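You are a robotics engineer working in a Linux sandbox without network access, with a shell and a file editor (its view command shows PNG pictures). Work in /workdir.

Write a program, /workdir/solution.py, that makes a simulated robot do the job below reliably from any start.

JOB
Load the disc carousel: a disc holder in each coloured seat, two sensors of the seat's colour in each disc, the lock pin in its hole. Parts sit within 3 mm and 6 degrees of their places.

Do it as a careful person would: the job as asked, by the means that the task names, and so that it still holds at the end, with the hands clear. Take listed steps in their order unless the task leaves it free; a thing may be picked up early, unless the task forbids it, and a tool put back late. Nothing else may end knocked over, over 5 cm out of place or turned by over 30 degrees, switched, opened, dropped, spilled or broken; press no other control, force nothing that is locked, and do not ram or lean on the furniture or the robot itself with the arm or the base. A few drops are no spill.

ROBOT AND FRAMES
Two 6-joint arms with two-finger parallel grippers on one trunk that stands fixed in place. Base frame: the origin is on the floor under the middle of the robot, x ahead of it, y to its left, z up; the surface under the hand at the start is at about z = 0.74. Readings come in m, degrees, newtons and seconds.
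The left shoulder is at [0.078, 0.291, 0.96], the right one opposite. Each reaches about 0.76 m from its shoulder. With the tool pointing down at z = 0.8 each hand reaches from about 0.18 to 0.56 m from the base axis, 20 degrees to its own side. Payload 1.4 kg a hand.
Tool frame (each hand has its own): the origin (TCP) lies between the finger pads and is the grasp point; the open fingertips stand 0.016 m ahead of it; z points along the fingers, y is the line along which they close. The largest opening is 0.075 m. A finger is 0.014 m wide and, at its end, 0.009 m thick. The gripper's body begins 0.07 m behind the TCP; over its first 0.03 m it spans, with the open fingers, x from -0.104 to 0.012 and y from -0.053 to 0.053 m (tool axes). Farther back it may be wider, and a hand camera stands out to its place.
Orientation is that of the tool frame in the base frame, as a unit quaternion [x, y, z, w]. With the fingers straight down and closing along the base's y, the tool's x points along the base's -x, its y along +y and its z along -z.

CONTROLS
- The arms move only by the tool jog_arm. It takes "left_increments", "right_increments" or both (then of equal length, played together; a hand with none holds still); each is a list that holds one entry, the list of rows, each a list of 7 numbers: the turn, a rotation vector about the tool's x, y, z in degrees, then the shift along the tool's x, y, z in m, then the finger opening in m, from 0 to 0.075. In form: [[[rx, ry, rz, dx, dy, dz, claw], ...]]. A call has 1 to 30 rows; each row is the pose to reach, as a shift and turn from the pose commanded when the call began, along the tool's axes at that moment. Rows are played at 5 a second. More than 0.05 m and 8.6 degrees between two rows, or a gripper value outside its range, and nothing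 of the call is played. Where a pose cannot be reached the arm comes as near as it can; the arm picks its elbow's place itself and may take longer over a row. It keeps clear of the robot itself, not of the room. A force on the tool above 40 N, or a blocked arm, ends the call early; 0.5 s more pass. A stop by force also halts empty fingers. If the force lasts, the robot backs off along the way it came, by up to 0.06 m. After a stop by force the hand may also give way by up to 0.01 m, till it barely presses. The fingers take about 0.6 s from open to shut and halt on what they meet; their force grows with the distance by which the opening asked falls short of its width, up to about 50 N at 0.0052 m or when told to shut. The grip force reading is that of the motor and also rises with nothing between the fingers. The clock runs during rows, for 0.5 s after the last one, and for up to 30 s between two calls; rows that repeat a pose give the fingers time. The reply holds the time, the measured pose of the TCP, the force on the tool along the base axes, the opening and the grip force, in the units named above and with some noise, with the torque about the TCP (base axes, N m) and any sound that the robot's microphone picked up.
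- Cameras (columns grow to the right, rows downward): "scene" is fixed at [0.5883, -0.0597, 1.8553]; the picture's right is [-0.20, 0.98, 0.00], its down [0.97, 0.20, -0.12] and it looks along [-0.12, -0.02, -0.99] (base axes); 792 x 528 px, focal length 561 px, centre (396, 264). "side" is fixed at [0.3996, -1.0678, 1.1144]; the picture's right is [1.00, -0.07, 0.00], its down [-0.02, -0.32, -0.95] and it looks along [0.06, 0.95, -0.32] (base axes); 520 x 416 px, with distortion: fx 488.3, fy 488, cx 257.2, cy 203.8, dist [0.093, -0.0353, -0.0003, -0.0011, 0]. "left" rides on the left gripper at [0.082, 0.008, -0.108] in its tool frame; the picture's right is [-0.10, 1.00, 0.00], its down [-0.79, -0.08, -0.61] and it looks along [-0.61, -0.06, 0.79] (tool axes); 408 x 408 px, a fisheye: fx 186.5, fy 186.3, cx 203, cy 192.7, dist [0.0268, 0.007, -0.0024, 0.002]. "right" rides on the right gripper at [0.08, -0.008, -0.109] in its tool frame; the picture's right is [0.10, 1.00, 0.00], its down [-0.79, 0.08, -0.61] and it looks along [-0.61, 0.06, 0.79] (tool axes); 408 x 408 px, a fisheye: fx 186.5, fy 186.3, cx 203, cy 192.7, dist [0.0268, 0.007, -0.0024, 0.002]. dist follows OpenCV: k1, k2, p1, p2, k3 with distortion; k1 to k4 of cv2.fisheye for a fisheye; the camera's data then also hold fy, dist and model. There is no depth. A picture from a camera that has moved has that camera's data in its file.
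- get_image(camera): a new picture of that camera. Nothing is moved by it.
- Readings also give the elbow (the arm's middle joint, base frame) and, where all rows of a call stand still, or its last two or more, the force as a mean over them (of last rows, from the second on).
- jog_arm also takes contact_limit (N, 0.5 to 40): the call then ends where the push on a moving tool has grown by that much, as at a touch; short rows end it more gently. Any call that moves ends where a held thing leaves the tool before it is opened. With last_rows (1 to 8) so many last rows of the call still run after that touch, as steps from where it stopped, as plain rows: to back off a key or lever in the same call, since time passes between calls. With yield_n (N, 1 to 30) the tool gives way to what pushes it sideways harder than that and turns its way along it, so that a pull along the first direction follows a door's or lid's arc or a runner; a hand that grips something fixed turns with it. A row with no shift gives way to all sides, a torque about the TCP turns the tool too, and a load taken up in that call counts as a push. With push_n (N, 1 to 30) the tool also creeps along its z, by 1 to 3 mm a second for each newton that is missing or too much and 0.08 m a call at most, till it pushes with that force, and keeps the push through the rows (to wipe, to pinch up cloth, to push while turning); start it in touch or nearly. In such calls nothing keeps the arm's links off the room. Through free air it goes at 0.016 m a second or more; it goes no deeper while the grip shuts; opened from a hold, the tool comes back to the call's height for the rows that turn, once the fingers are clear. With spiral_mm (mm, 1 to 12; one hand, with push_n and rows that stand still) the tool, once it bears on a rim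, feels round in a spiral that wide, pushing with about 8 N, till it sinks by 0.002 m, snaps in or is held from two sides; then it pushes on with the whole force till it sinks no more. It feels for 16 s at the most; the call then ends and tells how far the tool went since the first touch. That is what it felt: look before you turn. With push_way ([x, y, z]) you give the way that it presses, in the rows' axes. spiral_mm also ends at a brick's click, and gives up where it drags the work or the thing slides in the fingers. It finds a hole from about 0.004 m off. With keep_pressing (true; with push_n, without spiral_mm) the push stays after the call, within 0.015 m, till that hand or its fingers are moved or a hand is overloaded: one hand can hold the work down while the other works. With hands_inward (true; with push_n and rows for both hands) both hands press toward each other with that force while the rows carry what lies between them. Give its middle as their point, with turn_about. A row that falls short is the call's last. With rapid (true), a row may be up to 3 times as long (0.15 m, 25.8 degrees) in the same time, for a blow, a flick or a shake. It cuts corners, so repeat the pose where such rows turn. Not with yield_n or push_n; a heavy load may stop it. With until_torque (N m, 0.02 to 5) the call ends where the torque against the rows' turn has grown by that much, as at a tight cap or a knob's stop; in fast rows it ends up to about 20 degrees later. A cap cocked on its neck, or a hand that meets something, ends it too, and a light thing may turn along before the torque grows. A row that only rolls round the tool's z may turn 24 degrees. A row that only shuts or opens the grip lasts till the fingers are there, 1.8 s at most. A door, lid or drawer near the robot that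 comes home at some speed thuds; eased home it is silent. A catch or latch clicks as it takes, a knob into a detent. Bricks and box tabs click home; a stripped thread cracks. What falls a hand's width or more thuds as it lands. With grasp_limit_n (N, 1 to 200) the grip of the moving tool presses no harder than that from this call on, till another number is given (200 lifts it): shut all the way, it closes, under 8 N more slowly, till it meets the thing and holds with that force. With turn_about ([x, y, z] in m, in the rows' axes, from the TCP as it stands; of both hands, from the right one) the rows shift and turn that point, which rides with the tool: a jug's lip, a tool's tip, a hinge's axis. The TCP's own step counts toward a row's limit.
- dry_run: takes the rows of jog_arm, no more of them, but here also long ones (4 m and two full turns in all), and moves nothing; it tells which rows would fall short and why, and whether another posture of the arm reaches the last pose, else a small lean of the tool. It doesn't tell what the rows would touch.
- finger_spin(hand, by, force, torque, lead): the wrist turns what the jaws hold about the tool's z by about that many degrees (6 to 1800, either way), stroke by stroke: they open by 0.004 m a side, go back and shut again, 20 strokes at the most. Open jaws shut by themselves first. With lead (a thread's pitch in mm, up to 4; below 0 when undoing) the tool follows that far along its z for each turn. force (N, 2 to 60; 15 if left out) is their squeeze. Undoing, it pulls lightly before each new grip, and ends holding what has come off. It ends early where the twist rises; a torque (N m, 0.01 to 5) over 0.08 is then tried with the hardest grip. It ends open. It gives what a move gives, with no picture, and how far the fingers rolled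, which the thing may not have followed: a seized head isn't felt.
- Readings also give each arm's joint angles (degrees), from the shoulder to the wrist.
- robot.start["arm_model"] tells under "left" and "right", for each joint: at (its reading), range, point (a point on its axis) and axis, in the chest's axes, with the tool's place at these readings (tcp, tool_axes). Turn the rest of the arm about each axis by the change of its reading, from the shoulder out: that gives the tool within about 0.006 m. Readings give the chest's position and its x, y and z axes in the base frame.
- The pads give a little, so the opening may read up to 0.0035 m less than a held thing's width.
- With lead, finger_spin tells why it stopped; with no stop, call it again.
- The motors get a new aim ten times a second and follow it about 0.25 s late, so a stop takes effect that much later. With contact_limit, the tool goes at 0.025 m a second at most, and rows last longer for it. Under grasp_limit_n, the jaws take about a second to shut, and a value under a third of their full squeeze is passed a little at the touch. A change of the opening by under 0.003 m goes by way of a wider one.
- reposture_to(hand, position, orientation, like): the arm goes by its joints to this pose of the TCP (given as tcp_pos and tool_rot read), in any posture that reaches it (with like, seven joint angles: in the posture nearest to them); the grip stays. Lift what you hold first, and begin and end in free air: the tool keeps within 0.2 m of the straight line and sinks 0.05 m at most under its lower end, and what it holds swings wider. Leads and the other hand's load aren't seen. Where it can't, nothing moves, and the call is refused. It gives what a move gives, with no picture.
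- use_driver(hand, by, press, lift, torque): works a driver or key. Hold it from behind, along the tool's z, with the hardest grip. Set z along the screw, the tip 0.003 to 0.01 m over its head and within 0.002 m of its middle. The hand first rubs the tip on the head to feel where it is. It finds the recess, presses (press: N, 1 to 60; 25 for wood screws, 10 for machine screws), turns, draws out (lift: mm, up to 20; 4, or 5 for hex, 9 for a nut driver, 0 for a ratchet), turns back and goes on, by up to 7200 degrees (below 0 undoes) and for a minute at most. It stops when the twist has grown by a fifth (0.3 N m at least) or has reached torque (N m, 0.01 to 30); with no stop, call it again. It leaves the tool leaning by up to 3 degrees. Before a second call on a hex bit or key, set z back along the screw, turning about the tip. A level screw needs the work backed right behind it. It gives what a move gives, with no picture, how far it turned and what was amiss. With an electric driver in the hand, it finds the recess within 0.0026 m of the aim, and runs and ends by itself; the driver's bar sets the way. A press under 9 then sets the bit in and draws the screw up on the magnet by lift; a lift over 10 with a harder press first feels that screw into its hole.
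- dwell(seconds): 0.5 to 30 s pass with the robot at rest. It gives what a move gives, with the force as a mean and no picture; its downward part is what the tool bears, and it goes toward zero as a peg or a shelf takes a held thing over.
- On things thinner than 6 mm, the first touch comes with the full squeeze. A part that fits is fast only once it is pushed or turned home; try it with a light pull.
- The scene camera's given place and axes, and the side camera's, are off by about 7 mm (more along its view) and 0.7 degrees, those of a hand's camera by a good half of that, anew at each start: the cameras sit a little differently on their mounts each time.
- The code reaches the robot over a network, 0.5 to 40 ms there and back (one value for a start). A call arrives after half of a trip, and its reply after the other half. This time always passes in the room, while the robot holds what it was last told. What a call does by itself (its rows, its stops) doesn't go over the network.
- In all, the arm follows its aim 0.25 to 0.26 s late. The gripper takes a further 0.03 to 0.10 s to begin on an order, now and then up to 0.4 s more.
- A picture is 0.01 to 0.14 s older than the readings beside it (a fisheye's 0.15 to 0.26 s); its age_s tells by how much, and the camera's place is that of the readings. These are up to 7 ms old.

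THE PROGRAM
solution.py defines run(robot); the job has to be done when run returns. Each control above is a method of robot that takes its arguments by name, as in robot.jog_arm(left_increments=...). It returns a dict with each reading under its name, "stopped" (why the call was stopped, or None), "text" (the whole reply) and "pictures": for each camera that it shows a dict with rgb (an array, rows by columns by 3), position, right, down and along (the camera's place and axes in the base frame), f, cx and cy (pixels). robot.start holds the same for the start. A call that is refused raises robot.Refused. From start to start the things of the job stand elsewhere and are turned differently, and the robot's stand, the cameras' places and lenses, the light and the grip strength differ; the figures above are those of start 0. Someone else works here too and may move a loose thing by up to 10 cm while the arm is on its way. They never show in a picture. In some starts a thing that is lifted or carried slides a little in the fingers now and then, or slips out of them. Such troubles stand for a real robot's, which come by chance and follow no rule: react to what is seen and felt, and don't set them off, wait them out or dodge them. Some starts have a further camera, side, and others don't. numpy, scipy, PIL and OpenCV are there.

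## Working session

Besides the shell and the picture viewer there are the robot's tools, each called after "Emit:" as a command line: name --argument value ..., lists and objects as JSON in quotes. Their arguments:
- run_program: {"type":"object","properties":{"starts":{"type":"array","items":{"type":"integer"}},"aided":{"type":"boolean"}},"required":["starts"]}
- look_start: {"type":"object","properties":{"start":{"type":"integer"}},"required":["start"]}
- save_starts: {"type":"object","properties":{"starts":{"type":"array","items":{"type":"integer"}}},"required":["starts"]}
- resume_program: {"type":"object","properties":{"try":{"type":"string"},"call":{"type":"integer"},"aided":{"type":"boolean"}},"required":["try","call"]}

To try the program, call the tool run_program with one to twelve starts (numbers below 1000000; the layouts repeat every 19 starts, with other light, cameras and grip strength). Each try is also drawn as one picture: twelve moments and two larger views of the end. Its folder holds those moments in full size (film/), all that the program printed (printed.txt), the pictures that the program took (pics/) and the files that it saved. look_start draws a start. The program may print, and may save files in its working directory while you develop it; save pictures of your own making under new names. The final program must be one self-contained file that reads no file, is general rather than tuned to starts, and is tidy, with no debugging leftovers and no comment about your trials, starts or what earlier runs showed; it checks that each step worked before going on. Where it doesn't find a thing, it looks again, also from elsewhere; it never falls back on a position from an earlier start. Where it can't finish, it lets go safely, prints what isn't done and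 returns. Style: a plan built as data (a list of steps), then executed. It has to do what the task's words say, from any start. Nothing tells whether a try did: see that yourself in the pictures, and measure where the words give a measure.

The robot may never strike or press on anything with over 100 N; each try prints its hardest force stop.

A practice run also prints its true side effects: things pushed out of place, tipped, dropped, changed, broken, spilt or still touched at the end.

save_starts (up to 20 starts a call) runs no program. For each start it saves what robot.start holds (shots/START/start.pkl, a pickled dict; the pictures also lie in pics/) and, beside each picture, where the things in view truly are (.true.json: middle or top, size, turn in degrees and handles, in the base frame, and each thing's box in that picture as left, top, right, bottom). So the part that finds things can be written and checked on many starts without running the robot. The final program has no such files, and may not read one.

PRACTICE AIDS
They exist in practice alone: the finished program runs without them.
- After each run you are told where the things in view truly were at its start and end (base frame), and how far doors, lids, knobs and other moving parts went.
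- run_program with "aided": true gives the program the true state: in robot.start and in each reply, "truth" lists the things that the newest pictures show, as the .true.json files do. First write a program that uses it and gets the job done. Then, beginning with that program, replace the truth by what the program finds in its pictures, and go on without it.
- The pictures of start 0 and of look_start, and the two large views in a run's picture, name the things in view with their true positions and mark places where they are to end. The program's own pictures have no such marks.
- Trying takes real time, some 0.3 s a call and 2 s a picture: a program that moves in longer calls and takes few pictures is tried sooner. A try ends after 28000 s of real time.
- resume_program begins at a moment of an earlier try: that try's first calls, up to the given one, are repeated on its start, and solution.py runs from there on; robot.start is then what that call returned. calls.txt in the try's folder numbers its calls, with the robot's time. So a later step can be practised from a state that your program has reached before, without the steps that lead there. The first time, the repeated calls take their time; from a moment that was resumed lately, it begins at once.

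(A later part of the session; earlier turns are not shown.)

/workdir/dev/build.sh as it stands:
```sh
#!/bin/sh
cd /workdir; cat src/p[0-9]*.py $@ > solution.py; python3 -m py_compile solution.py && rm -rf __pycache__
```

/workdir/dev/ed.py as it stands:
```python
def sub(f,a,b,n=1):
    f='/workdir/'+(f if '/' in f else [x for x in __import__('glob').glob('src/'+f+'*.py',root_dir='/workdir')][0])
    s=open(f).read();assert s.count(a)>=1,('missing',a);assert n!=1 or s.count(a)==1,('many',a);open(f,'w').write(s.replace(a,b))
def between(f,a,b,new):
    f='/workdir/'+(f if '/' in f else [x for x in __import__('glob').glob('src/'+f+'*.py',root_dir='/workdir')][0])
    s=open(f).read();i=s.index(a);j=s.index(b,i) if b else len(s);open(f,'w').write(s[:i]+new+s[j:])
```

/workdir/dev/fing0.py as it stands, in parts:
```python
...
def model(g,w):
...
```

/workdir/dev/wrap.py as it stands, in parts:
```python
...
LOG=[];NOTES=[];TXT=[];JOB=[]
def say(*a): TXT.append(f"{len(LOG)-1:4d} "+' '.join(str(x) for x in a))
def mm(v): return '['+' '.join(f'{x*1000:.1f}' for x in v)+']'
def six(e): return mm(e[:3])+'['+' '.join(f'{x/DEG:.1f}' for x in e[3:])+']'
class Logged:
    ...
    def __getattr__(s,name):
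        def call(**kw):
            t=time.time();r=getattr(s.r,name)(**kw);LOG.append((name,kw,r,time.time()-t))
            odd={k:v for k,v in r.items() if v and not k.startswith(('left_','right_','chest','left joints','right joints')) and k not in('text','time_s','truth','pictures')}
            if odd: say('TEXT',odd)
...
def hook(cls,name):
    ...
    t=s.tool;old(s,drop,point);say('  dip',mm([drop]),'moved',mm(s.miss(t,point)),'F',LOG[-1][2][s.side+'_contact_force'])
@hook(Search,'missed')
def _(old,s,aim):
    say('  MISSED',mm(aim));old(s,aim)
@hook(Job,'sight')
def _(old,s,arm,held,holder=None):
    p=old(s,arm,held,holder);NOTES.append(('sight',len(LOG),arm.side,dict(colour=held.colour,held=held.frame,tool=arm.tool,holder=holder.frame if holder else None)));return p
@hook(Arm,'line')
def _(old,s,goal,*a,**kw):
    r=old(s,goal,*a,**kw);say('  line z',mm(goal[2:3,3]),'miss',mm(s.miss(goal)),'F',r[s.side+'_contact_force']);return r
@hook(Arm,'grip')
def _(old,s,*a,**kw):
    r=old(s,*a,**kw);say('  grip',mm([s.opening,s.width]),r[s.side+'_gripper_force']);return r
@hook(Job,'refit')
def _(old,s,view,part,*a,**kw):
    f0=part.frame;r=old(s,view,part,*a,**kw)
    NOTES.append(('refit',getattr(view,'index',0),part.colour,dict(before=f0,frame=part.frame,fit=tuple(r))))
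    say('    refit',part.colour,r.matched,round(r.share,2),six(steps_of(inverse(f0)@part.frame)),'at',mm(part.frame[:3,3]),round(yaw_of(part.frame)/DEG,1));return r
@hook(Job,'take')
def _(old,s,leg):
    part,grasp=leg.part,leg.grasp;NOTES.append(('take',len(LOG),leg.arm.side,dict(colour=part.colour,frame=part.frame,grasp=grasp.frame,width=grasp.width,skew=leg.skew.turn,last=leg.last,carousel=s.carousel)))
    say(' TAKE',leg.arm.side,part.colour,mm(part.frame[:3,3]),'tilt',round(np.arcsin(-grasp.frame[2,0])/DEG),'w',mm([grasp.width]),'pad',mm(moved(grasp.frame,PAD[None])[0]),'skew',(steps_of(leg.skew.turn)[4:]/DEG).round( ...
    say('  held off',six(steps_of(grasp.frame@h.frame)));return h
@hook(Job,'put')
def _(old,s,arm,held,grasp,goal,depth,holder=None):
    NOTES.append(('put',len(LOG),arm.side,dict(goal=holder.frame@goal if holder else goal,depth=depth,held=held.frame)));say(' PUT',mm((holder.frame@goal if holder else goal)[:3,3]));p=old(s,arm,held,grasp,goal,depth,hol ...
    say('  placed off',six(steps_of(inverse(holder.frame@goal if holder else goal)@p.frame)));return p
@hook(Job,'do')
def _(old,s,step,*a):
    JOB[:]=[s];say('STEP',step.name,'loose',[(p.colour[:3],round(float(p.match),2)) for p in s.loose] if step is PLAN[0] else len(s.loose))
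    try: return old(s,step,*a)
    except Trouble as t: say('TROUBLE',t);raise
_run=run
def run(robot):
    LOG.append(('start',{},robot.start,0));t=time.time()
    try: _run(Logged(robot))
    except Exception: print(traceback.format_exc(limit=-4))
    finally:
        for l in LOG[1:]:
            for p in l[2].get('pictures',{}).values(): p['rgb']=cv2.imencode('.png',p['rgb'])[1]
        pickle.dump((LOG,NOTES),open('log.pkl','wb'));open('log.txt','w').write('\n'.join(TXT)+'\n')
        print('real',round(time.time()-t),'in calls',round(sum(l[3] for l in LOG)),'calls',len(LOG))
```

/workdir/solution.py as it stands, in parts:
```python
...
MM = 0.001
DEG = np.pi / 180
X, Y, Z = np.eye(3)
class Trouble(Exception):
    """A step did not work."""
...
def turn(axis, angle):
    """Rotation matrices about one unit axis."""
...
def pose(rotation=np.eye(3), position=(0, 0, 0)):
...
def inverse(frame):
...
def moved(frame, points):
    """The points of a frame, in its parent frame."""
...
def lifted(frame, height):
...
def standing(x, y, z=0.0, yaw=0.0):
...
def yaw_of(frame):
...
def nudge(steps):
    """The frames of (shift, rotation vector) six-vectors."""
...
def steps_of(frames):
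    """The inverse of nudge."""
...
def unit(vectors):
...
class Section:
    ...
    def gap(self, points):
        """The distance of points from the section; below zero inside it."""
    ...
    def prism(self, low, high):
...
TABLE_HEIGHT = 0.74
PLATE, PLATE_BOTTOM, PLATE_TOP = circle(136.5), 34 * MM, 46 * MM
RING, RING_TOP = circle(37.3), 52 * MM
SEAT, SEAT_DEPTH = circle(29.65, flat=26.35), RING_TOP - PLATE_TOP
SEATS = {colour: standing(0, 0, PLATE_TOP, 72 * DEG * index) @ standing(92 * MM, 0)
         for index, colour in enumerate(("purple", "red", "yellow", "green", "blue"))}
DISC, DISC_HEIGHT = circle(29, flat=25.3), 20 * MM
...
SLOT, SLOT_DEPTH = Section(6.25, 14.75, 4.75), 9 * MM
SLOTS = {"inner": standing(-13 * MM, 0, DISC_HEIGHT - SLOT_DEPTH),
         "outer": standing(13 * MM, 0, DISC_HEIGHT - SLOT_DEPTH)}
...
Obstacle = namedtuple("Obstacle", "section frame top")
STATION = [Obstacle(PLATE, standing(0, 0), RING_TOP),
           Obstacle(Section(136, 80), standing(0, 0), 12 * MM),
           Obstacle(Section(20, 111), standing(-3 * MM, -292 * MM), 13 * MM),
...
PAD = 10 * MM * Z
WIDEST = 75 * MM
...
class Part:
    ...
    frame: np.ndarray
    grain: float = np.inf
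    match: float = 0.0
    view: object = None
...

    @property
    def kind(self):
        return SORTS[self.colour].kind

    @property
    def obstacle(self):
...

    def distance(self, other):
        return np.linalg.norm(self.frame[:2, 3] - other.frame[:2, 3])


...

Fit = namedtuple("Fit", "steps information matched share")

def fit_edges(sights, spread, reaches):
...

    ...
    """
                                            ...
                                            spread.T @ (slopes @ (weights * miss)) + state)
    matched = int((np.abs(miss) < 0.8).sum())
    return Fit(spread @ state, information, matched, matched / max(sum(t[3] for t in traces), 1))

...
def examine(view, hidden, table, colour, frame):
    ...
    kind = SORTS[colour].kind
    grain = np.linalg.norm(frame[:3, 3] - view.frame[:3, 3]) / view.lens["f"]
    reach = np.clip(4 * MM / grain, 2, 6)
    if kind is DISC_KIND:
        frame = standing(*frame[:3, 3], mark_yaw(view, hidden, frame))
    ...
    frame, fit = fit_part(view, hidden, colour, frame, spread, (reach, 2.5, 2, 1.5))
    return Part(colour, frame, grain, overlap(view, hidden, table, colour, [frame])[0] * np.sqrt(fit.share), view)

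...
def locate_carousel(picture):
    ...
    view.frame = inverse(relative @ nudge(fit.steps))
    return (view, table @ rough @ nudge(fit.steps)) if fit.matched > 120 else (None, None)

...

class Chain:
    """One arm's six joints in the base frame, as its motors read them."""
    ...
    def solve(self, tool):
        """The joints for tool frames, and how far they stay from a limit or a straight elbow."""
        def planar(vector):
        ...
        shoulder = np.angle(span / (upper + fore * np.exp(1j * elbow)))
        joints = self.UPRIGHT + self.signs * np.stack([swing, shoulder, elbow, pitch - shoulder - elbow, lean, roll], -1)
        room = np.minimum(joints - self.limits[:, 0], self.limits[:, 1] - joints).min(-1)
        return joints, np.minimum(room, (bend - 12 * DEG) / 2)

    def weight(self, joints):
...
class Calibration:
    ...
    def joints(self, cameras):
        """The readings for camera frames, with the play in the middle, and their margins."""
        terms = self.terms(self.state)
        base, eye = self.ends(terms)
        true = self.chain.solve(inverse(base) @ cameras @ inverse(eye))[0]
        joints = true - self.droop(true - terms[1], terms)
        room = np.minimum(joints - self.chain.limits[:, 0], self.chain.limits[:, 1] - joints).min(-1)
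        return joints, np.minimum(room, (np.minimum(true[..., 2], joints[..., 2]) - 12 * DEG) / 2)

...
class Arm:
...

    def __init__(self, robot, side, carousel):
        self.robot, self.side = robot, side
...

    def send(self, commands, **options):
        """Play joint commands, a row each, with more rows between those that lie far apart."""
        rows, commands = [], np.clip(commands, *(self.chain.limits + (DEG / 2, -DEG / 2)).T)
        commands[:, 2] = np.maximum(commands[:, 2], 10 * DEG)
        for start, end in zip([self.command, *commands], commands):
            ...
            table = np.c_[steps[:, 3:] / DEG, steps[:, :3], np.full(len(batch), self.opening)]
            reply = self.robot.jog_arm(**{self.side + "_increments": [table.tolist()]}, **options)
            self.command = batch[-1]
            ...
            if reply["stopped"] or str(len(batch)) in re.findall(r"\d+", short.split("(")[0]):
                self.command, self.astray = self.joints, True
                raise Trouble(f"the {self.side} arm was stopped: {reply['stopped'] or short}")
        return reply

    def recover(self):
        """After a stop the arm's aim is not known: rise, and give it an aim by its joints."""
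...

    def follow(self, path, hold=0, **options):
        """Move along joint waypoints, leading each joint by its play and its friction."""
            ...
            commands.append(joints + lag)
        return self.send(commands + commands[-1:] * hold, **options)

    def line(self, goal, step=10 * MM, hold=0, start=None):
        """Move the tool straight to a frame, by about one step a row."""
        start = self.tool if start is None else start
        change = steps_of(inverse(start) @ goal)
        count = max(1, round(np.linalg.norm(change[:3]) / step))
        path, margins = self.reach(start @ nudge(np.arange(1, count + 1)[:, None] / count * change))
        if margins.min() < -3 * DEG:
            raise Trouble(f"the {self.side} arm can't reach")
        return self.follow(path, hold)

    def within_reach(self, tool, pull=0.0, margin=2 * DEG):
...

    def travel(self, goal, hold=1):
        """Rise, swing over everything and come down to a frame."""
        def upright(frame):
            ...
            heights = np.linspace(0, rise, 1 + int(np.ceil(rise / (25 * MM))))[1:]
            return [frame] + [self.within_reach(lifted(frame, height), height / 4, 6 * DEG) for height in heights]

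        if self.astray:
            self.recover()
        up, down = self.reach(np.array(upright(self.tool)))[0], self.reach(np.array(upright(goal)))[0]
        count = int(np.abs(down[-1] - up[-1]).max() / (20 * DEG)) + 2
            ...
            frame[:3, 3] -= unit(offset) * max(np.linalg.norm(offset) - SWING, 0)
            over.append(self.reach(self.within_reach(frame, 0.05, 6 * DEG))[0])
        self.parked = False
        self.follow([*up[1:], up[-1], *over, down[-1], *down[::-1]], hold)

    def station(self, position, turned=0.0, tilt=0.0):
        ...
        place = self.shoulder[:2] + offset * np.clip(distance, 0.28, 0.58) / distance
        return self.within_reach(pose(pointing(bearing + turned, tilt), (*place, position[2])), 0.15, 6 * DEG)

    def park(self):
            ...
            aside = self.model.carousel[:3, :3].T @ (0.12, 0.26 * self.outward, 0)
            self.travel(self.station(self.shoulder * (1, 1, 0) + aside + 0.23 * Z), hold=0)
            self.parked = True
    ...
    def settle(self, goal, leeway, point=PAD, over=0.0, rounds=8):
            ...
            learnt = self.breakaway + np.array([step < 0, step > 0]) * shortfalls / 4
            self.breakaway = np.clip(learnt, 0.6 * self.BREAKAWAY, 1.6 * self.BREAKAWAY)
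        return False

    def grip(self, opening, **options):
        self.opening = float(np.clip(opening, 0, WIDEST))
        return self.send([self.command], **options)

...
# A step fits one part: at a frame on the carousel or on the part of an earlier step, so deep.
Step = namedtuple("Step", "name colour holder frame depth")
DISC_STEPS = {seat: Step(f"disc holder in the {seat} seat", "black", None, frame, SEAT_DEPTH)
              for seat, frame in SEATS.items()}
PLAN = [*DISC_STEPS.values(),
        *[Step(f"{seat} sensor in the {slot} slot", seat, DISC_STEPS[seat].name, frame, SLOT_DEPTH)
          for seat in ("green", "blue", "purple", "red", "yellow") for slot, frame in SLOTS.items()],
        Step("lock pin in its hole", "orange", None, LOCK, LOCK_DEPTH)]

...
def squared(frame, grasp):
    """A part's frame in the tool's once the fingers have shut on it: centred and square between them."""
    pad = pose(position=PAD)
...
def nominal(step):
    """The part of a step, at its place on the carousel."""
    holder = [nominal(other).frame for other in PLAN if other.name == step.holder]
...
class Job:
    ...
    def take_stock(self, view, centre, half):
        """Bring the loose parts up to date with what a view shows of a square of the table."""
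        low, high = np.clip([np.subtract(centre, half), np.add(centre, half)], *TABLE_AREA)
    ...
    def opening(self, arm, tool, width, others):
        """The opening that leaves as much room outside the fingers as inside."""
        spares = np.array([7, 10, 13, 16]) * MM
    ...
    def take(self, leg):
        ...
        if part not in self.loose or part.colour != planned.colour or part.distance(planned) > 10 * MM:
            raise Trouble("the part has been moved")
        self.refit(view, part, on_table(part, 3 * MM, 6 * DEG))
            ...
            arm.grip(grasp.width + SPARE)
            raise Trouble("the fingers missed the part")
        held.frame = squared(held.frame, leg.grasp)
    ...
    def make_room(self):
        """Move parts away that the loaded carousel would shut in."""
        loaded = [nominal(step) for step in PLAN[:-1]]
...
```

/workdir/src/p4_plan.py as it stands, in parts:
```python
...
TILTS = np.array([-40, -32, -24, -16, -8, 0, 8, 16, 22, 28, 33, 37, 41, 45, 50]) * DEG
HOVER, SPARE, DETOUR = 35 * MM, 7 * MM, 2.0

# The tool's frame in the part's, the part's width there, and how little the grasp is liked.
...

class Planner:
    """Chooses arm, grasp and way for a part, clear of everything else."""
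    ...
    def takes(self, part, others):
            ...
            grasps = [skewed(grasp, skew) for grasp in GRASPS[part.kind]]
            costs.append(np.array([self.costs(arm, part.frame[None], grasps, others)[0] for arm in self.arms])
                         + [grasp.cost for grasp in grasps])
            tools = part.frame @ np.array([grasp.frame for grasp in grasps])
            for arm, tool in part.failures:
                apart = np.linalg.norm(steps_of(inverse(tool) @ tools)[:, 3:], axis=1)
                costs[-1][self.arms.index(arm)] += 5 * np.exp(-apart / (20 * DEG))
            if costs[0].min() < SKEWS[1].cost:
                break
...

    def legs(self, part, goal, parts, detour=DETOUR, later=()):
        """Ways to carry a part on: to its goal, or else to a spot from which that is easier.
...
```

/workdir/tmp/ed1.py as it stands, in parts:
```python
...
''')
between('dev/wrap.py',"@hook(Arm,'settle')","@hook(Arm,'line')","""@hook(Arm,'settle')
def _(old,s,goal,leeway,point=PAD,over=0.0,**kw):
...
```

```bash
cd /workdir; cat > tmp/ed2.py <<'EOF'
import sys; sys.path.insert(0,'dev')
from ed import *
# ---- shapes
sub('p1','''STATION = [Obstacle(PLATE, standing(0, 0), RING_TOP),
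''','''STATION = [Obstacle(PLATE, standing(0, 0), PLATE_TOP),
           *[Obstacle(RING, seat, RING_TOP) for seat in SEATS.values()],
''')
sub('p1','    grain: float = np.inf\n','    error: float = np.inf\n')
sub('p1','''    def distance(self''','''    @property
    def head(self):
        return moved(self.frame, (self.kind.head_low + self.kind.head_top) / 2 * Z[None])[0]

    def distance(self''')
# ---- vision
sub('p2','Fit = namedtuple("Fit", "steps information matched share")','Fit = namedtuple("Fit", "steps information matched seen share")')
sub('p2','''    matched = int((np.abs(miss) < 0.8).sum())
    return Fit(spread @ state, information, matched, matched / max(sum(t[3] for t in traces), 1))''','''    matched, seen = (np.abs(miss) < 0.8).sum(), sum(traced[3] for traced in traces)
    return Fit(spread @ state, information, matched, seen, matched / max(seen, 1))''')
sub('p2','''    grain = np.linalg.norm(frame[:3, 3] - view.frame[:3, 3]) / view.lens["f"]
    reach = np.clip(4 * MM / grain, 2, 6)
''','''    ray = view.frame[:3, 3] - frame[:3, 3]
    grain, steep = np.linalg.norm(ray) / view.lens["f"], max(unit(ray)[2], 0.05)
    reach, error = np.clip(4 * MM / grain, 2, 6), (grain + (1 - steep) * MM) / steep
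''')
sub('p2','return Part(colour, frame, grain,','return Part(colour, frame, error,')
# ---- arm
sub('p3','        return joints, np.minimum(room, (bend - 12 * DEG) / 2)\n','        return joints\n')
sub('p3','''        joints = self.UPRIGHT + self.signs * np.stack([swing, shoulder, elbow, pitch - shoulder - elbow, lean, roll], -1)
        room = np.minimum(joints - self.limits[:, 0], self.limits[:, 1] - joints).min(-1)
        return joints
''','''        return self.UPRIGHT + self.signs * np.stack([swing, shoulder, elbow, pitch - shoulder - elbow, lean, roll], -1)
''')
sub('p3','"""The joints for tool frames, and how far they stay from a limit or a straight elbow."""','"""The joints for tool frames."""')
sub('p3','inverse(eye))[0]\n','inverse(eye))\n')
sub('p3','''"""The readings for camera frames, with the play in the middle, and their margins."""''','''"""The readings for camera frames, and how far they stay from a limit or a straight elbow."""''')
sub('p3','joints[..., 2]) - 12 * DEG) / 2)','joints[..., 2]) - LEAST_BEND) / 2)')
sub('p3','class Chain:','''# With its elbow nearly straight an arm doesn't follow its commands.
LEAST_BEND = 22 * DEG


class Chain:''')
between('p3','    def __init__(self, robot, side, carousel):','    @property\n    def tool','''    def __init__(self, robot, side):
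        self.robot, self.side = robot, side
        self.outward = 1 if side == "left" else -1
        self.chain = Chain(robot.start, side)
        self.joints = self.command = self.chain.first
        self.slack, self.breakaway = np.zeros(6), np.array([self.BREAKAWAY] * 2)
        self.opening, self.width = WIDEST, robot.start[side + "_width"]
        self.mount = inverse(self.chain.forward(self.joints)) @ camera_pose(robot.start["pictures"][side])
        self.model = Calibration(self.chain, self.mount, standing(0, 0, TABLE_HEIGHT))
        self.trim, self.parked = np.eye(4), False

''')
sub('p3','np.maximum(commands[:, 2], 10 * DEG)','np.maximum(commands[:, 2], LEAST_BEND - 2 * DEG)')
sub('p3','''                self.command, self.astray = self.joints, True
''','''                self.command = self.joints
                self.rest()
''')
between('p3','    def recover','    def follow','''    def rest(self):
        """Make the arm's aim the place where it is; rows only ever tell it changes of its aim."""
        tool = self.chain.forward(self.joints)
        try:
            reply = self.robot.reposture_to(hand=self.side, position=tool[:3, 3].tolist(),
                                            orientation=Rotation.from_matrix(tool[:3, :3]).as_quat().tolist(),
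                                            like=np.insert(self.joints / DEG, 2, 0).tolist())
        except self.robot.Refused:
            return
        self.command = self.joints
        self.read(reply)
        if reply["stopped"]:
            self.command = self.joints

''')
sub('p3','''        if self.astray:
            self.recover()
''','')
sub('p3','''        self.follow([*up[1:], up[-1], *over, down[-1], *down[::-1]], hold)
''','''        self.follow([*up[1:], up[-1], *over, down[-1], *down[::-1]], hold=1)
        self.rest()
''')
sub('p3','def travel(self, goal, hold=1):','def travel(self, goal):')
sub('p3','+ 0.23 * Z), hold=0)','+ 0.23 * Z))')
sub('p3','height / 4, 6 * DEG)','height / 3, 4 * DEG)')
sub('p3','0.05, 6 * DEG))[0])','0.05, 4 * DEG))[0])')
sub('p3','0.15, 6 * DEG)','0.15, 4 * DEG)')
sub('p3','if margins.min() < -3 * DEG:','if margins.min() < -DEG:')
sub('p3','0.6 * self.BREAKAWAY, 1.6 * self.BREAKAWAY','0.4 * self.BREAKAWAY, 2 * self.BREAKAWAY')
sub('p3','''    def line(self, goal, step=10 * MM, hold=0, start=None):
        """Move the tool straight to a frame, by about one step a row."""
        start = self.tool if start is None else start
        change = steps_of(inverse(start) @ goal)
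''','''    def line(self, goal, step=10 * MM):
        """Move the tool straight to a frame, by about one step a row."""
        start = self.tool
        change = steps_of(inverse(start) @ goal)
''')
sub('p3','return self.follow(path, hold)\n','return self.follow(path)\n')
sub('p3','def follow(self, path, hold=0, **options):','def follow(self, path):')
sub('p3','return self.send(commands + commands[-1:] * hold, **options)','return self.send(commands + commands[-1:])')
sub('p3','*down[::-1]], hold=1)','*down[::-1]])')
sub('p3','def send(self, commands, **options):','def send(self, commands):')
sub('p3','[table.tolist()]}, **options)','[table.tolist()]})')
sub('p3','def grip(self, opening, **options):','def grip(self, opening):')
sub('p3','return self.send([self.command], **options)','return self.send([self.command])')
# ---- planner
sub('p4','''            costs.append(np.array([self.costs(arm, part.frame[None], grasps, others)[0] for arm in self.arms])
                         + [grasp.cost for grasp in grasps])
            tools = part.frame @ np.array([grasp.frame for grasp in grasps])
''','''            tools = part.frame @ np.array([grasp.frame for grasp in grasps])
            costs.append(np.array([self.costs(arm, part.frame[None], grasps, others)[0]
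                                   + poor_sight(part, (tools @ arm.mount)[:, :3, 3]) for arm in self.arms])
                         + [grasp.cost for grasp in grasps])
''')
sub('p4','class Planner:','''def poor_sight(part, eyes):
    """The cost of seeing a part at a flat angle, or only past the carousel's edge."""
    rays = unit(eyes - part.head)
    passing = part.head + rays / np.maximum(rays[:, 2:], 0.05) * max(SEATED_TOP - part.head[2], 0)
    return shortfall(rays[:, 2], 0.6, 0.3) + 1.5 * (PLATE.gap(passing) < 0) * (part.head[2] < PLATE_TOP)


class Planner:''')
sub('p4','HOVER, SPARE, DETOUR = 35 * MM, 7 * MM, 2.0','HOVER, SPARE, DETOUR = 35 * MM, 7 * MM, 2.0\nSEATED_TOP = PLATE_TOP + DISC_HEIGHT')
sub('p4','''    def legs(self''','''    def parking(self, arm, part, grasp, parts):
        """The best frame in which to set down a part that is held."""
        frames = np.array([pose(turn(Z, heading), spot) for spot in self.spots([arm], part, parts) for heading in HEADINGS])
        return frames[self.costs(arm, frames, [grasp], parts).argmin()]

    def legs(self''')
s=open('src/p4_plan.py').read().rstrip('\n')+'\n\n\n';open('src/p4_plan.py','w').write(s)
EOF
python3 tmp/ed2.py; cat > src/p5_job.py <<'EOF'
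# ---------------------------------------------------------------- the job

# A step fits one part: at a frame on the carousel or on the part of an earlier step, so deep.
Step = namedtuple("Step", "name colour holder frame depth")
DISC_STEPS = {seat: Step(f"disc holder in the {seat} seat", "black", None, frame, SEAT_DEPTH)
              for seat, frame in SEATS.items()}
PLAN = [*DISC_STEPS.values(),
        *[Step(f"{seat} sensor in the {slot} slot", seat, DISC_STEPS[seat].name, frame, SLOT_DEPTH)
          for seat in ("green", "blue", "purple", "red", "yellow") for slot, frame in SLOTS.items()],
        Step("lock pin in its hole", "orange", None, LOCK, LOCK_DEPTH)]

# Places to look from: x, y towards the arm's own side, z; turn to that side, tilt; opening.
SURVEY = [((-0.10, 0.08, 0.21), 0, 0, 75), ((-0.09, -0.04, 0.17), 65, 5, 75), ((0.0, 0.0, 0.17), 0, 30, 45),
          ((0.0, 0.10, 0.17), -70, 5, 15), ((0.10, 0.22, 0.17), -85, 15, 75), ((-0.08, 0.36, 0.21), 0, 0, 75)]
TABLE_AREA = np.array([(-0.26, -0.62), (0.32, 0.62)])
TOUR = box_points((-160, -480, 0), (200, 480, 0), (3, 7, 1))

# Leeways of a pose: aside, in height, in angle.
ROUGH, CLOSE, FINE = (1.5 * MM, 2.5 * MM, 1.2 * DEG), (MM, 1.5 * MM, 1.2 * DEG), (0.5 * MM, 1.5 * MM, 1.2 * DEG)
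POISE, TRIES, ATTEMPTS = 3.5 * MM, 10, 6


def nominal(step):
    """The part of a step, at its place on the carousel."""
    holder = [nominal(other).frame for other in PLAN if other.name == step.holder]
    return Part(step.colour, holder[0] @ step.frame if holder else step.frame)


def resting_spread(view, part, aside, up, yaw):
    """The spread of a resting part, less what only its seeming size could tell."""
    sizes = np.array([aside, aside, up])
    blind = unit((part.head - view.frame[:3, 3]) / sizes)
    spread = np.diag([*sizes, 0, 0, 0 if part.kind is PIN_KIND else yaw])
    spread[:3, :3] -= np.outer(sizes * blind, blind)
    return np.kron(np.eye(2), part.frame[:3, :3].T) @ spread


def held_spread(held, eye):
    """The spread of a part between the fingers. Only a disc is large enough to show its distance."""
    spread = np.zeros((6, 6))
    if held.kind is DISC_KIND:
        spread = np.diag([2 * MM, 0.5 * MM, 2 * MM, 0.3 * DEG, 2 * DEG, 2 * DEG])
    else:
        spread[:3, 0] = 2 * MM * unit(np.cross(Y, held.head - eye))
    return np.kron(np.eye(2), held.frame[:3, :3].T) @ spread


def squared(frame, grasp):
    """A part's frame in the tool's once the fingers have shut on it: centred and square between them."""
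    pad = pose(position=PAD)
    offset = steps_of(inverse(pad) @ frame @ grasp.frame @ pad)
    return pad @ nudge(offset * (1, 0, 1, 0, 1, 0)) @ inverse(grasp.frame @ pad)


class Search:
    """Where a held part has to seem to be when it truly is at its hole, after the tries that missed."""

    def __init__(self, doubt):
        draws = np.random.default_rng(0).standard_t(4, (3000, 4))
        self.places = 0.45 * MM * draws[:, :3] + draws[:, 3:] * doubt
        self.odds = np.ones(len(draws))

    def chances(self, aims):
        """The chance that a try at each aim goes in, for each of the places."""
        apart = np.linalg.norm((self.places - aims[..., None, :])[..., :2], axis=-1)
        return 0.9 / (1 + (apart / (1.1 * MM)) ** 6)

    def aim(self):
        best = self.places[(self.chances(self.places[:600]) @ self.odds).argmax()]
        return np.average(self.places, 0, self.chances(best) * self.odds)

    def missed(self, aim):
        """A try came to rest on the rim at this place."""
        level = np.exp(-((aim[2] + 0.3 * MM - self.places[:, 2]) / MM) ** 2)
        self.odds = self.odds * (1 - self.chances(aim)) * (0.03 + level)


class Job:
    def __init__(self, robot):
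        self.robot, self.loose, self.fitted, self.tours = robot, [], {}, 2
        self.arms = [Arm(robot, side) for side in ("left", "right")]

    @property
    def parts(self):
        return self.loose + list(self.fitted.values())

    def others(self, part):
        return [other for other in self.parts if other is not part]

    def missing(self):
        return any(sum(part.colour == colour for part in self.parts) < sort.count for colour, sort in SORTS.items())

    def park(self, but=None):
        for arm in self.arms:
            if arm is not but:
                arm.park()

    # ---- looking

    def scene_picture(self):
        self.park()
        return self.robot.get_image(camera="scene")["pictures"]["scene"]

    def scene_view(self):
        view = View(self.scene_picture(), self.scene_frame)
        view.hidden |= view.cover([solid for arm in self.arms for solid in arm.solids()])
        return view

    def look(self, arm, held=None):
        return arm.look(self.fitted.values(), held)

    def survey(self):
        """Find the carousel, calibrate both arms on it, and find the parts."""
        view, carousel = next(filter(None, (locate_carousel(self.scene_picture()) for _ in range(3))), (None, None))
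        if view is None:
            raise Trouble("the carousel isn't in sight")
        for arm in self.arms:
            arm.model.carousel = carousel
        self.scene_frame = view.frame
        scene = self.scene_view()
        self.planner = Planner(self.arms, find_backdrop(scene))
        self.take_stock(scene, (0, 0), 1.0)
        for arm in self.arms:
            views = []
            for (x, y, z), turned, tilt, opening in SURVEY:
                arm.opening = opening * MM
                arm.travel(arm.station(np.array([x, y * arm.outward, z]), turned * arm.outward * DEG, tilt * DEG))
                views.append(self.look(arm))
            arm.find_fingers(views)
            arm.park()
            for view in views:
                self.take_stock(view, view.frame[:2, 3], 0.25)
        self.seek(np.zeros(3))

    def carousel_cover(self, view):
        return view.cover([PLATE.prism(PLATE_BOTTOM, RING_TOP), *map(solid_of, self.fitted.values())])

    def take_stock(self, view, centre, half):
        """Bring the loose parts up to date with what a view shows of a square of the table."""
        low, high = np.clip([np.subtract(centre, half), np.add(centre, half)], *TABLE_AREA)
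        hidden = view.hidden | self.carousel_cover(view)
        table = table_colour(view, hidden)
        self.loose = [part for part in self.loose
                      if np.abs(part.frame[:2, 3] - centre).max() > half or not vanished(view, hidden, table, part)]
        for new in sorted(find_parts(view, hidden, table, low, high), key=lambda part: -part.match):
            old = min(self.loose, key=new.distance, default=None)
            if new.match < 0.55:
                break
            if old is None or new.distance(old) > new.kind.bulk.half.min() + old.kind.bulk.half.min():
                self.loose.append(new)
            elif old.view is not view and new.match ** 2 / new.error > 0.8 * old.match ** 2 / old.error:
                old.frame = nearest_twin(new.kind, new.frame, old.frame)
                old.colour, old.error, old.match, old.view = new.colour, new.error, new.match, view

    def glance(self, place):
        """Take stock round a place on the table, from above it."""
        arm = min(self.arms, key=lambda arm: np.linalg.norm((arm.shoulder - place)[:2]))
        tool = arm.station(place * (1, 1, 0) + CRUISE * Z)
        if self.planner.clearance(arm, tool[None], WIDEST, self.parts)[0] > 5 * MM:
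            self.park(but=arm)
            arm.travel(tool)
            arm.grip(WIDEST)
            self.take_stock(self.look(arm), place[:2], 0.2)

    def seek(self, near):
        """Look for missing parts: where they were, with the scene camera, and then all over the table."""
        if self.missing():
            self.glance(near)
        if self.missing():
            self.take_stock(self.scene_view(), (0, 0), 1.0)
        if self.missing() and self.tours:
            for place in sorted(TOUR, key=lambda place: np.linalg.norm(place - near)):
                self.glance(place)
                if not self.missing():
                    return
            self.tours -= 1

    def refit(self, view, part, spread, hidden, seated=False):
        """Fit a part's frame anew to a view; tells whether the view agrees with that."""
        frame, fit = fit_part(view, hidden, part.colour, part.frame, spread, (5, 3, 2, 1.5), seated)
        if fit.matched >= 8:
            part.frame = frame
        return fit.matched > 0.45 * fit.seen - 6

    def confirm(self, view, part, aside, yaw, extra=()):
        """Fit a resting part to a view, past whatever stands before it."""
        eye = view.frame[:3, 3]
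        nearer = [other for other in self.others(part)
                  if np.linalg.norm(other.head - eye) < np.linalg.norm(part.head - eye)
                  and other.frame[2, 3] > part.frame[2, 3] - 5 * MM]
        hidden = view.hidden | view.cover(map(solid_of, [*nearer, *extra]))
        on_plate = part.head[2] > PLATE_TOP
        if not on_plate:
            hidden |= self.carousel_cover(view)
        up = aside / 1000 if on_plate else (0.7 if view.located else 1.5) * MM
        return self.refit(view, part, resting_spread(view, part, aside, up, yaw), hidden, on_plate)

    def sight(self, arm, held, holder=None):
        """Look, and fit the held part and the disc that it goes into."""
        view = self.look(arm, held)
        if arm.width < 4 * MM:
            raise Trouble("the part has slipped out of the fingers")
        part = Part(held.colour, arm.tool @ held.frame)
        hidden = view.hidden if part.kind is DISC_KIND else view.border
        agrees = self.refit(view, part, held_spread(held, arm.mount[:3, 3]), hidden)
        held.frame = inverse(arm.tool) @ part.frame
        if not agrees:
            raise Trouble("the part has turned in the fingers")
        if holder and not self.confirm(view, holder, 0.4 * MM, DEG, [part]):
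            raise Trouble("the disc holder isn't in its seat")

    # ---- handling

    def opening(self, arm, tool, width, others):
        """The opening that leaves as much room outside the fingers as inside."""
        spares = np.array([7, 10, 13, 16]) * MM
        gaps = [self.planner.clearance(arm, tool[None], width + spare, others)[0] for spare in spares]
        return min(width + spares[np.minimum(spares / 2, gaps).argmax()], WIDEST)

    def take(self, leg):
        """Shut the fingers on a part; gives it with its frame in the tool's."""
        def tool(height=0.0):
            return lifted(part.frame @ grasp.frame, height)

        def confirm(view):
            if not (part in self.loose and self.confirm(view, part, 2.5 * MM, 4 * DEG)):
                self.loose = [other for other in self.loose if other is not part]
                raise Trouble("the part isn't where it was")

        arm, part, grasp = leg.arm, leg.part, skewed(leg.grasp, leg.skew)
        planned = Part(part.colour, part.frame)
        arm.opening = self.opening(arm, tool(), grasp.width, self.others(part))
        arm.travel(arm.within_reach(tool(HOVER + 15 * MM), 20 * MM))
        view = self.look(arm)
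        self.take_stock(view, part.frame[:2, 3], 0.14)
        confirm(view)
        change = steps_of(inverse(planned.frame) @ part.frame)
        if part.colour != planned.colour or np.linalg.norm(change[:3]) > 10 * MM or abs(change[5]) > 25 * DEG:
            raise Trouble("the part has been moved")
        above = part.kind.height - part.kind.grip_height + 12 * MM
        arm.line(arm.within_reach(tool(above)))
        confirm(self.look(arm))
        arm.settle(arm.within_reach(tool(above)), ROUGH)
        arm.line(tool(), 5 * MM)
        arm.settle(tool(), CLOSE)
        confirm(self.look(arm))
        held = Part(part.colour, inverse(arm.tool) @ part.frame)
        if part.kind is not DISC_KIND:
            held.frame = squared(held.frame, leg.grasp)
        arm.grip(0)
        self.loose.remove(part)
        if not -5 * MM < arm.width - leg.grasp.width < 2 * MM:
            arm.grip(grasp.width + SPARE)
            raise Trouble("the fingers missed the part")
        return held

    def lift(self, arm, held):
        """Raise a held part, keeping it away from the carousel's overhanging plate."""
        foot = (arm.tool @ held.frame)[:3, 3]
        lack = held.kind.bulk.half.max() + 10 * MM - PLATE.gap(foot)
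        if lack > 0 and foot[2] < PLATE_BOTTOM / 2:
            arm.line(pose(position=5 * MM * Z + lack * unit(foot * (1, 1, 0))) @ arm.tool, 4 * MM)
            arm.line(arm.within_reach(lifted(arm.tool, 20 * MM)), 7 * MM)
        arm.line(arm.within_reach(lifted(arm.tool, HOVER)))

    def put(self, arm, held, goal, depth=0.0, holder=None):
        """Bring a held part home in a place of some depth; the goal is in the holder's frame, if any."""
        def tool(height, aim=np.zeros(3)):
            return pose(position=aim + height * Z) @ (holder.frame @ goal if holder else goal) @ inverse(held.frame)

        def offset():
            return arm.miss(tool(0), held.frame[:3, 3])

        arm.travel(arm.within_reach(tool(depth + 22 * MM), 10 * MM))
        self.sight(arm, held, holder)
        arm.line(tool(depth + 6 * MM), 5 * MM)
        self.sight(arm, held, holder)
        ray = arm.tool[:3, :3] @ unit(held.head - arm.mount[:3, 3])
        search, ledge = Search(ray * (0.5 if held.kind is DISC_KIND else 1.5) * MM), depth
        for _ in range(TRIES):
            foot, aim = held.frame[:3, 3], search.aim()
            arm.settle(tool(ledge, aim), FINE if depth > SEAT_DEPTH else CLOSE, foot, POISE)
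            if depth:
                arm.dip((offset() - aim)[2] - ledge + 5.5 * MM, foot)
            if not depth or (offset() - aim)[2] < ledge - 2.5 * MM:
                arm.line(lifted(arm.tool, -3.5 * MM - (offset() - aim)[2]), 4 * MM)
            self.sight(arm, held, holder)
            height = (offset() - aim)[2]
            if not depth or height < min(depth / 2, 4.5 * MM):
                return
            search.missed(offset() - depth * Z)
            ledge = height if height < depth - 4.5 * MM else depth
            arm.dip(min(height - ledge, 0) - POISE, foot)
        raise Trouble("the part doesn't go in")

    def release(self, arm, held, width, place):
        """Let go of a part that rests in a place; gives it, and whether it is seen to sit there."""
        part = Part(held.colour, arm.tool @ held.frame)
        arm.grip(self.opening(arm, arm.tool, width, self.parts))
        arm.line(arm.within_reach(lifted(arm.tool, HOVER)), 7 * MM)
        part.frame = standing(*part.frame[:2, 3], place[2, 3], yaw_of(part.frame))
        sits = self.confirm(self.look(arm), part, 2 * MM, 3 * DEG)
        return part, sits and part.distance(Part(part.colour, place)) < 2.8 * MM

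    def set_down(self, arm, held, grasp, frame):
        self.put(arm, held, frame)
        part, _ = self.release(arm, held, grasp.width, frame)
        self.loose.append(part)

    def carry(self, leg, step=None):
        """Carry a part one leg on. One that can't be fitted is set down on the table."""
        arm, holder = leg.arm, self.fitted.get(step and step.holder)
        self.park(but=arm)
        held = self.take(leg)
        try:
            self.lift(arm, held)
            if not leg.last:
                return self.set_down(arm, held, leg.grasp, leg.goal)
            self.put(arm, held, inverse(holder.frame) @ leg.goal if holder else leg.goal, step.depth, holder)
        except Trouble:
            if arm.opening == 0 and arm.width > 4 * MM:
                self.set_down(arm, held, leg.grasp, self.planner.parking(arm, held, leg.grasp, self.parts))
            raise
        part, sits = self.release(arm, held, leg.grasp.width, holder.frame @ step.frame if holder else step.frame)
        if not sits:
            self.loose.append(part)
            raise Trouble("the part doesn't sit in its place")
        self.fitted[step.name] = part

    def attempt(self, leg, step=None):
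        """Carry a part; if that goes wrong, find out where things are now."""
        grasped = leg.part.frame @ leg.grasp.frame
        try:
            self.carry(leg, step)
        except Trouble as trouble:
            print(f"{leg.part.colour} {leg.part.kind.name}: {trouble}")
            leg.part.failures += ((leg.arm, grasped),)
            self.seek(leg.arm.tool[:3, 3])

    def make_room(self):
        """Move parts away that the loaded carousel would shut in."""
        loaded = [nominal(step) for step in PLAN[:-1]]
        for part in [part for part in self.loose if part.kind is not DISC_KIND]:
            now, then = [self.planner.takes(part, self.others(part) + more)[0].min() for more in ([], loaded)]
            if then > now + 3 and part in self.loose:
                goal = next(nominal(step).frame for step in PLAN if step.colour == part.colour)
                legs = [leg for leg in self.planner.legs(part, goal, self.parts, -99, loaded) if not leg.last]
                if legs:
                    self.attempt(min(legs, key=lambda leg: leg.cost))

    def do(self, step):
        """Fit one part, in as many legs and attempts as it takes."""
        for count in range(ATTEMPTS):
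            if step.name in self.fitted or step.holder and step.holder not in self.fitted:
                return
            goal = self.fitted[step.holder].frame @ step.frame if step.holder else step.frame
            legs = [leg for part in self.loose if part.colour == step.colour
                    for leg in self.planner.legs(part, goal, self.parts, DETOUR * (1 + count))]
            if not legs:
                return
            self.attempt(min(legs, key=lambda leg: leg.cost), step)


def run(robot):
    job = Job(robot)
    try:
        job.survey()
        job.make_room()
        for step in PLAN:
            job.do(step)
        job.park()
    except Trouble as trouble:
        print(trouble)
    undone = [step.name for step in PLAN if step.name not in job.fitted]
    print("Not done: " + "; ".join(undone) if undone else "The carousel is loaded and locked.")
EOF
cat > tmp/ed3.py <<'EOF'
import sys; sys.path.insert(0,'dev')
from ed import *
sub('p2','''    return (view, table @ rough @ nudge(fit.steps)) if fit.matched > 120 else (None, None)''','''    return (view, table @ rough @ nudge(fit.steps)) if fit.matched > 120 else None''')
between('dev/wrap.py',"@hook(Search,'missed')","_run=run","""@hook(Search,'missed')
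def _(old,s,aim):
    old(s,aim);say('  MISSED',mm(aim),'next',mm(s.aim()))
@hook(Job,'sight')
def _(old,s,arm,held,holder=None):
    try: old(s,arm,held,holder)
    finally: NOTES.append(('sight',len(LOG),arm.side,dict(colour=held.colour,held=held.frame,tool=arm.tool,holder=holder.frame if holder else None)))
@hook(Arm,'line')
def _(old,s,goal,*a,**kw):
    r=old(s,goal,*a,**kw);say('  line z',mm(goal[2:3,3]),'miss',mm(s.miss(goal)),'F',r[s.side+'_contact_force']);return r
@hook(Arm,'grip')
def _(old,s,*a,**kw):
    r=old(s,*a,**kw);say('  grip',mm([s.opening,s.width]),r[s.side+'_gripper_force']);return r
_fit_part=fit_part;LAST=[0]
def fit_part(*a,**k):
    r=_fit_part(*a,**k);LAST[0]=r[1];return r
@hook(Job,'refit')
def _(old,s,view,part,*a,**kw):
    f0=part.frame;ok=old(s,view,part,*a,**kw);r=LAST[0]
    NOTES.append(('refit',getattr(view,'index',0),part.colour,dict(before=f0,frame=part.frame,fit=tuple(r),ok=ok)))
    say('    refit',part.colour,f'{r.matched}/{r.seen}','' if ok else 'BAD',six(steps_of(inverse(f0)@part.frame)),'at',mm(part.frame[:3,3]),round(yaw_of(part.frame)/DEG,1));return ok
@hook(Job,'take')
def _(old,s,leg):
    part,grasp=leg.part,leg.grasp;NOTES.append(('take',len(LOG),leg.arm.side,dict(colour=part.colour,frame=part.frame,grasp=grasp.frame,width=grasp.width,skew=leg.skew.turn,last=leg.last,carousel=leg.arm.model.carousel)))
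    say(' TAKE',leg.arm.side,part.colour,mm(part.frame[:3,3]),'tilt',round(np.arcsin(-grasp.frame[2,0])/DEG),'w',mm([grasp.width]),'pad',mm(moved(grasp.frame,PAD[None])[0]),'skew',(steps_of(leg.skew.turn)[4:]/DEG).round(),'cost',round(leg.cost,1),'last',leg.last);h=old(s,leg)
    say('  held off',six(steps_of(grasp.frame@h.frame)));return h
@hook(Job,'put')
def _(old,s,arm,held,goal,depth=0.0,holder=None):
    NOTES.append(('put',len(LOG),arm.side,dict(goal=holder.frame@goal if holder else goal,depth=depth,held=held.frame)));say(' PUT',mm((holder.frame@goal if holder else goal)[:3,3]));return old(s,arm,held,goal,depth,holder)
@hook(Job,'release')
def _(old,s,arm,held,width,place):
    p,ok=old(s,arm,held,width,place);NOTES.append(('release',len(LOG),arm.side,dict(frame=p.frame,place=place,ok=ok,colour=p.colour)))
    say('  placed',ok,'off',six(steps_of(inverse(place)@nearest_twin(p.kind,p.frame,place))));return p,ok
@hook(Job,'carry')
def _(old,s,*a):
    try: return old(s,*a)
    except Trouble as t: say('TROUBLE',t);raise
@hook(Job,'glance')
def _(old,s,place):
    old(s,place);say(' GLANCE',mm(place),'loose',[p.colour[:3] for p in s.loose])
@hook(Job,'do')
def _(old,s,step):
    JOB[:]=[s];say('STEP',step.name,'loose',[(p.colour[:3],round(float(p.match),2)) for p in s.loose] if step is PLAN[0] else len(s.loose));return old(s,step)
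""")
EOF
python3 tmp/ed3.py; sh dev/build.sh dev/wrap.py; grep -n "hook(Arm,'line')" dev/wrap.py; cat dev/lay.py; python3 -m pyflakes solution.py 2>&1 | head
```

```text
56:@hook(Arm,'line')
from lib import *
import types
CC=pickle.load(open('tmp/car2.pkl','rb'))
def layout(s):
    st=pickle.load(open(f'shots/{s}/start.pkl','rb'))
    C,(by,bx)=CC[s];C=standing(np.round((C[0,3]-0.03)/0.05)*0.05+0.03,np.round((C[1,3]-0.03)/0.05)*0.05+0.03,0.74)
    bx=np.where(bx<0.155,0.5,bx)
    robot=types.SimpleNamespace(start=st)
    arms=[Arm(robot,sd,C) for sd in ('left','right')]
    room=Planner(arms,(by,bx))
    P=truth(s)
    for p in P:
        p.frame=inverse(C)@p.frame@standing(0,0,0,-90*DEG if p.colour=='black' else 90*DEG)
        if p.colour=='black': p.frame=p.frame@standing(0.002,0)
    return C,arms,room,P
python3.13: No module named pyflakes
```

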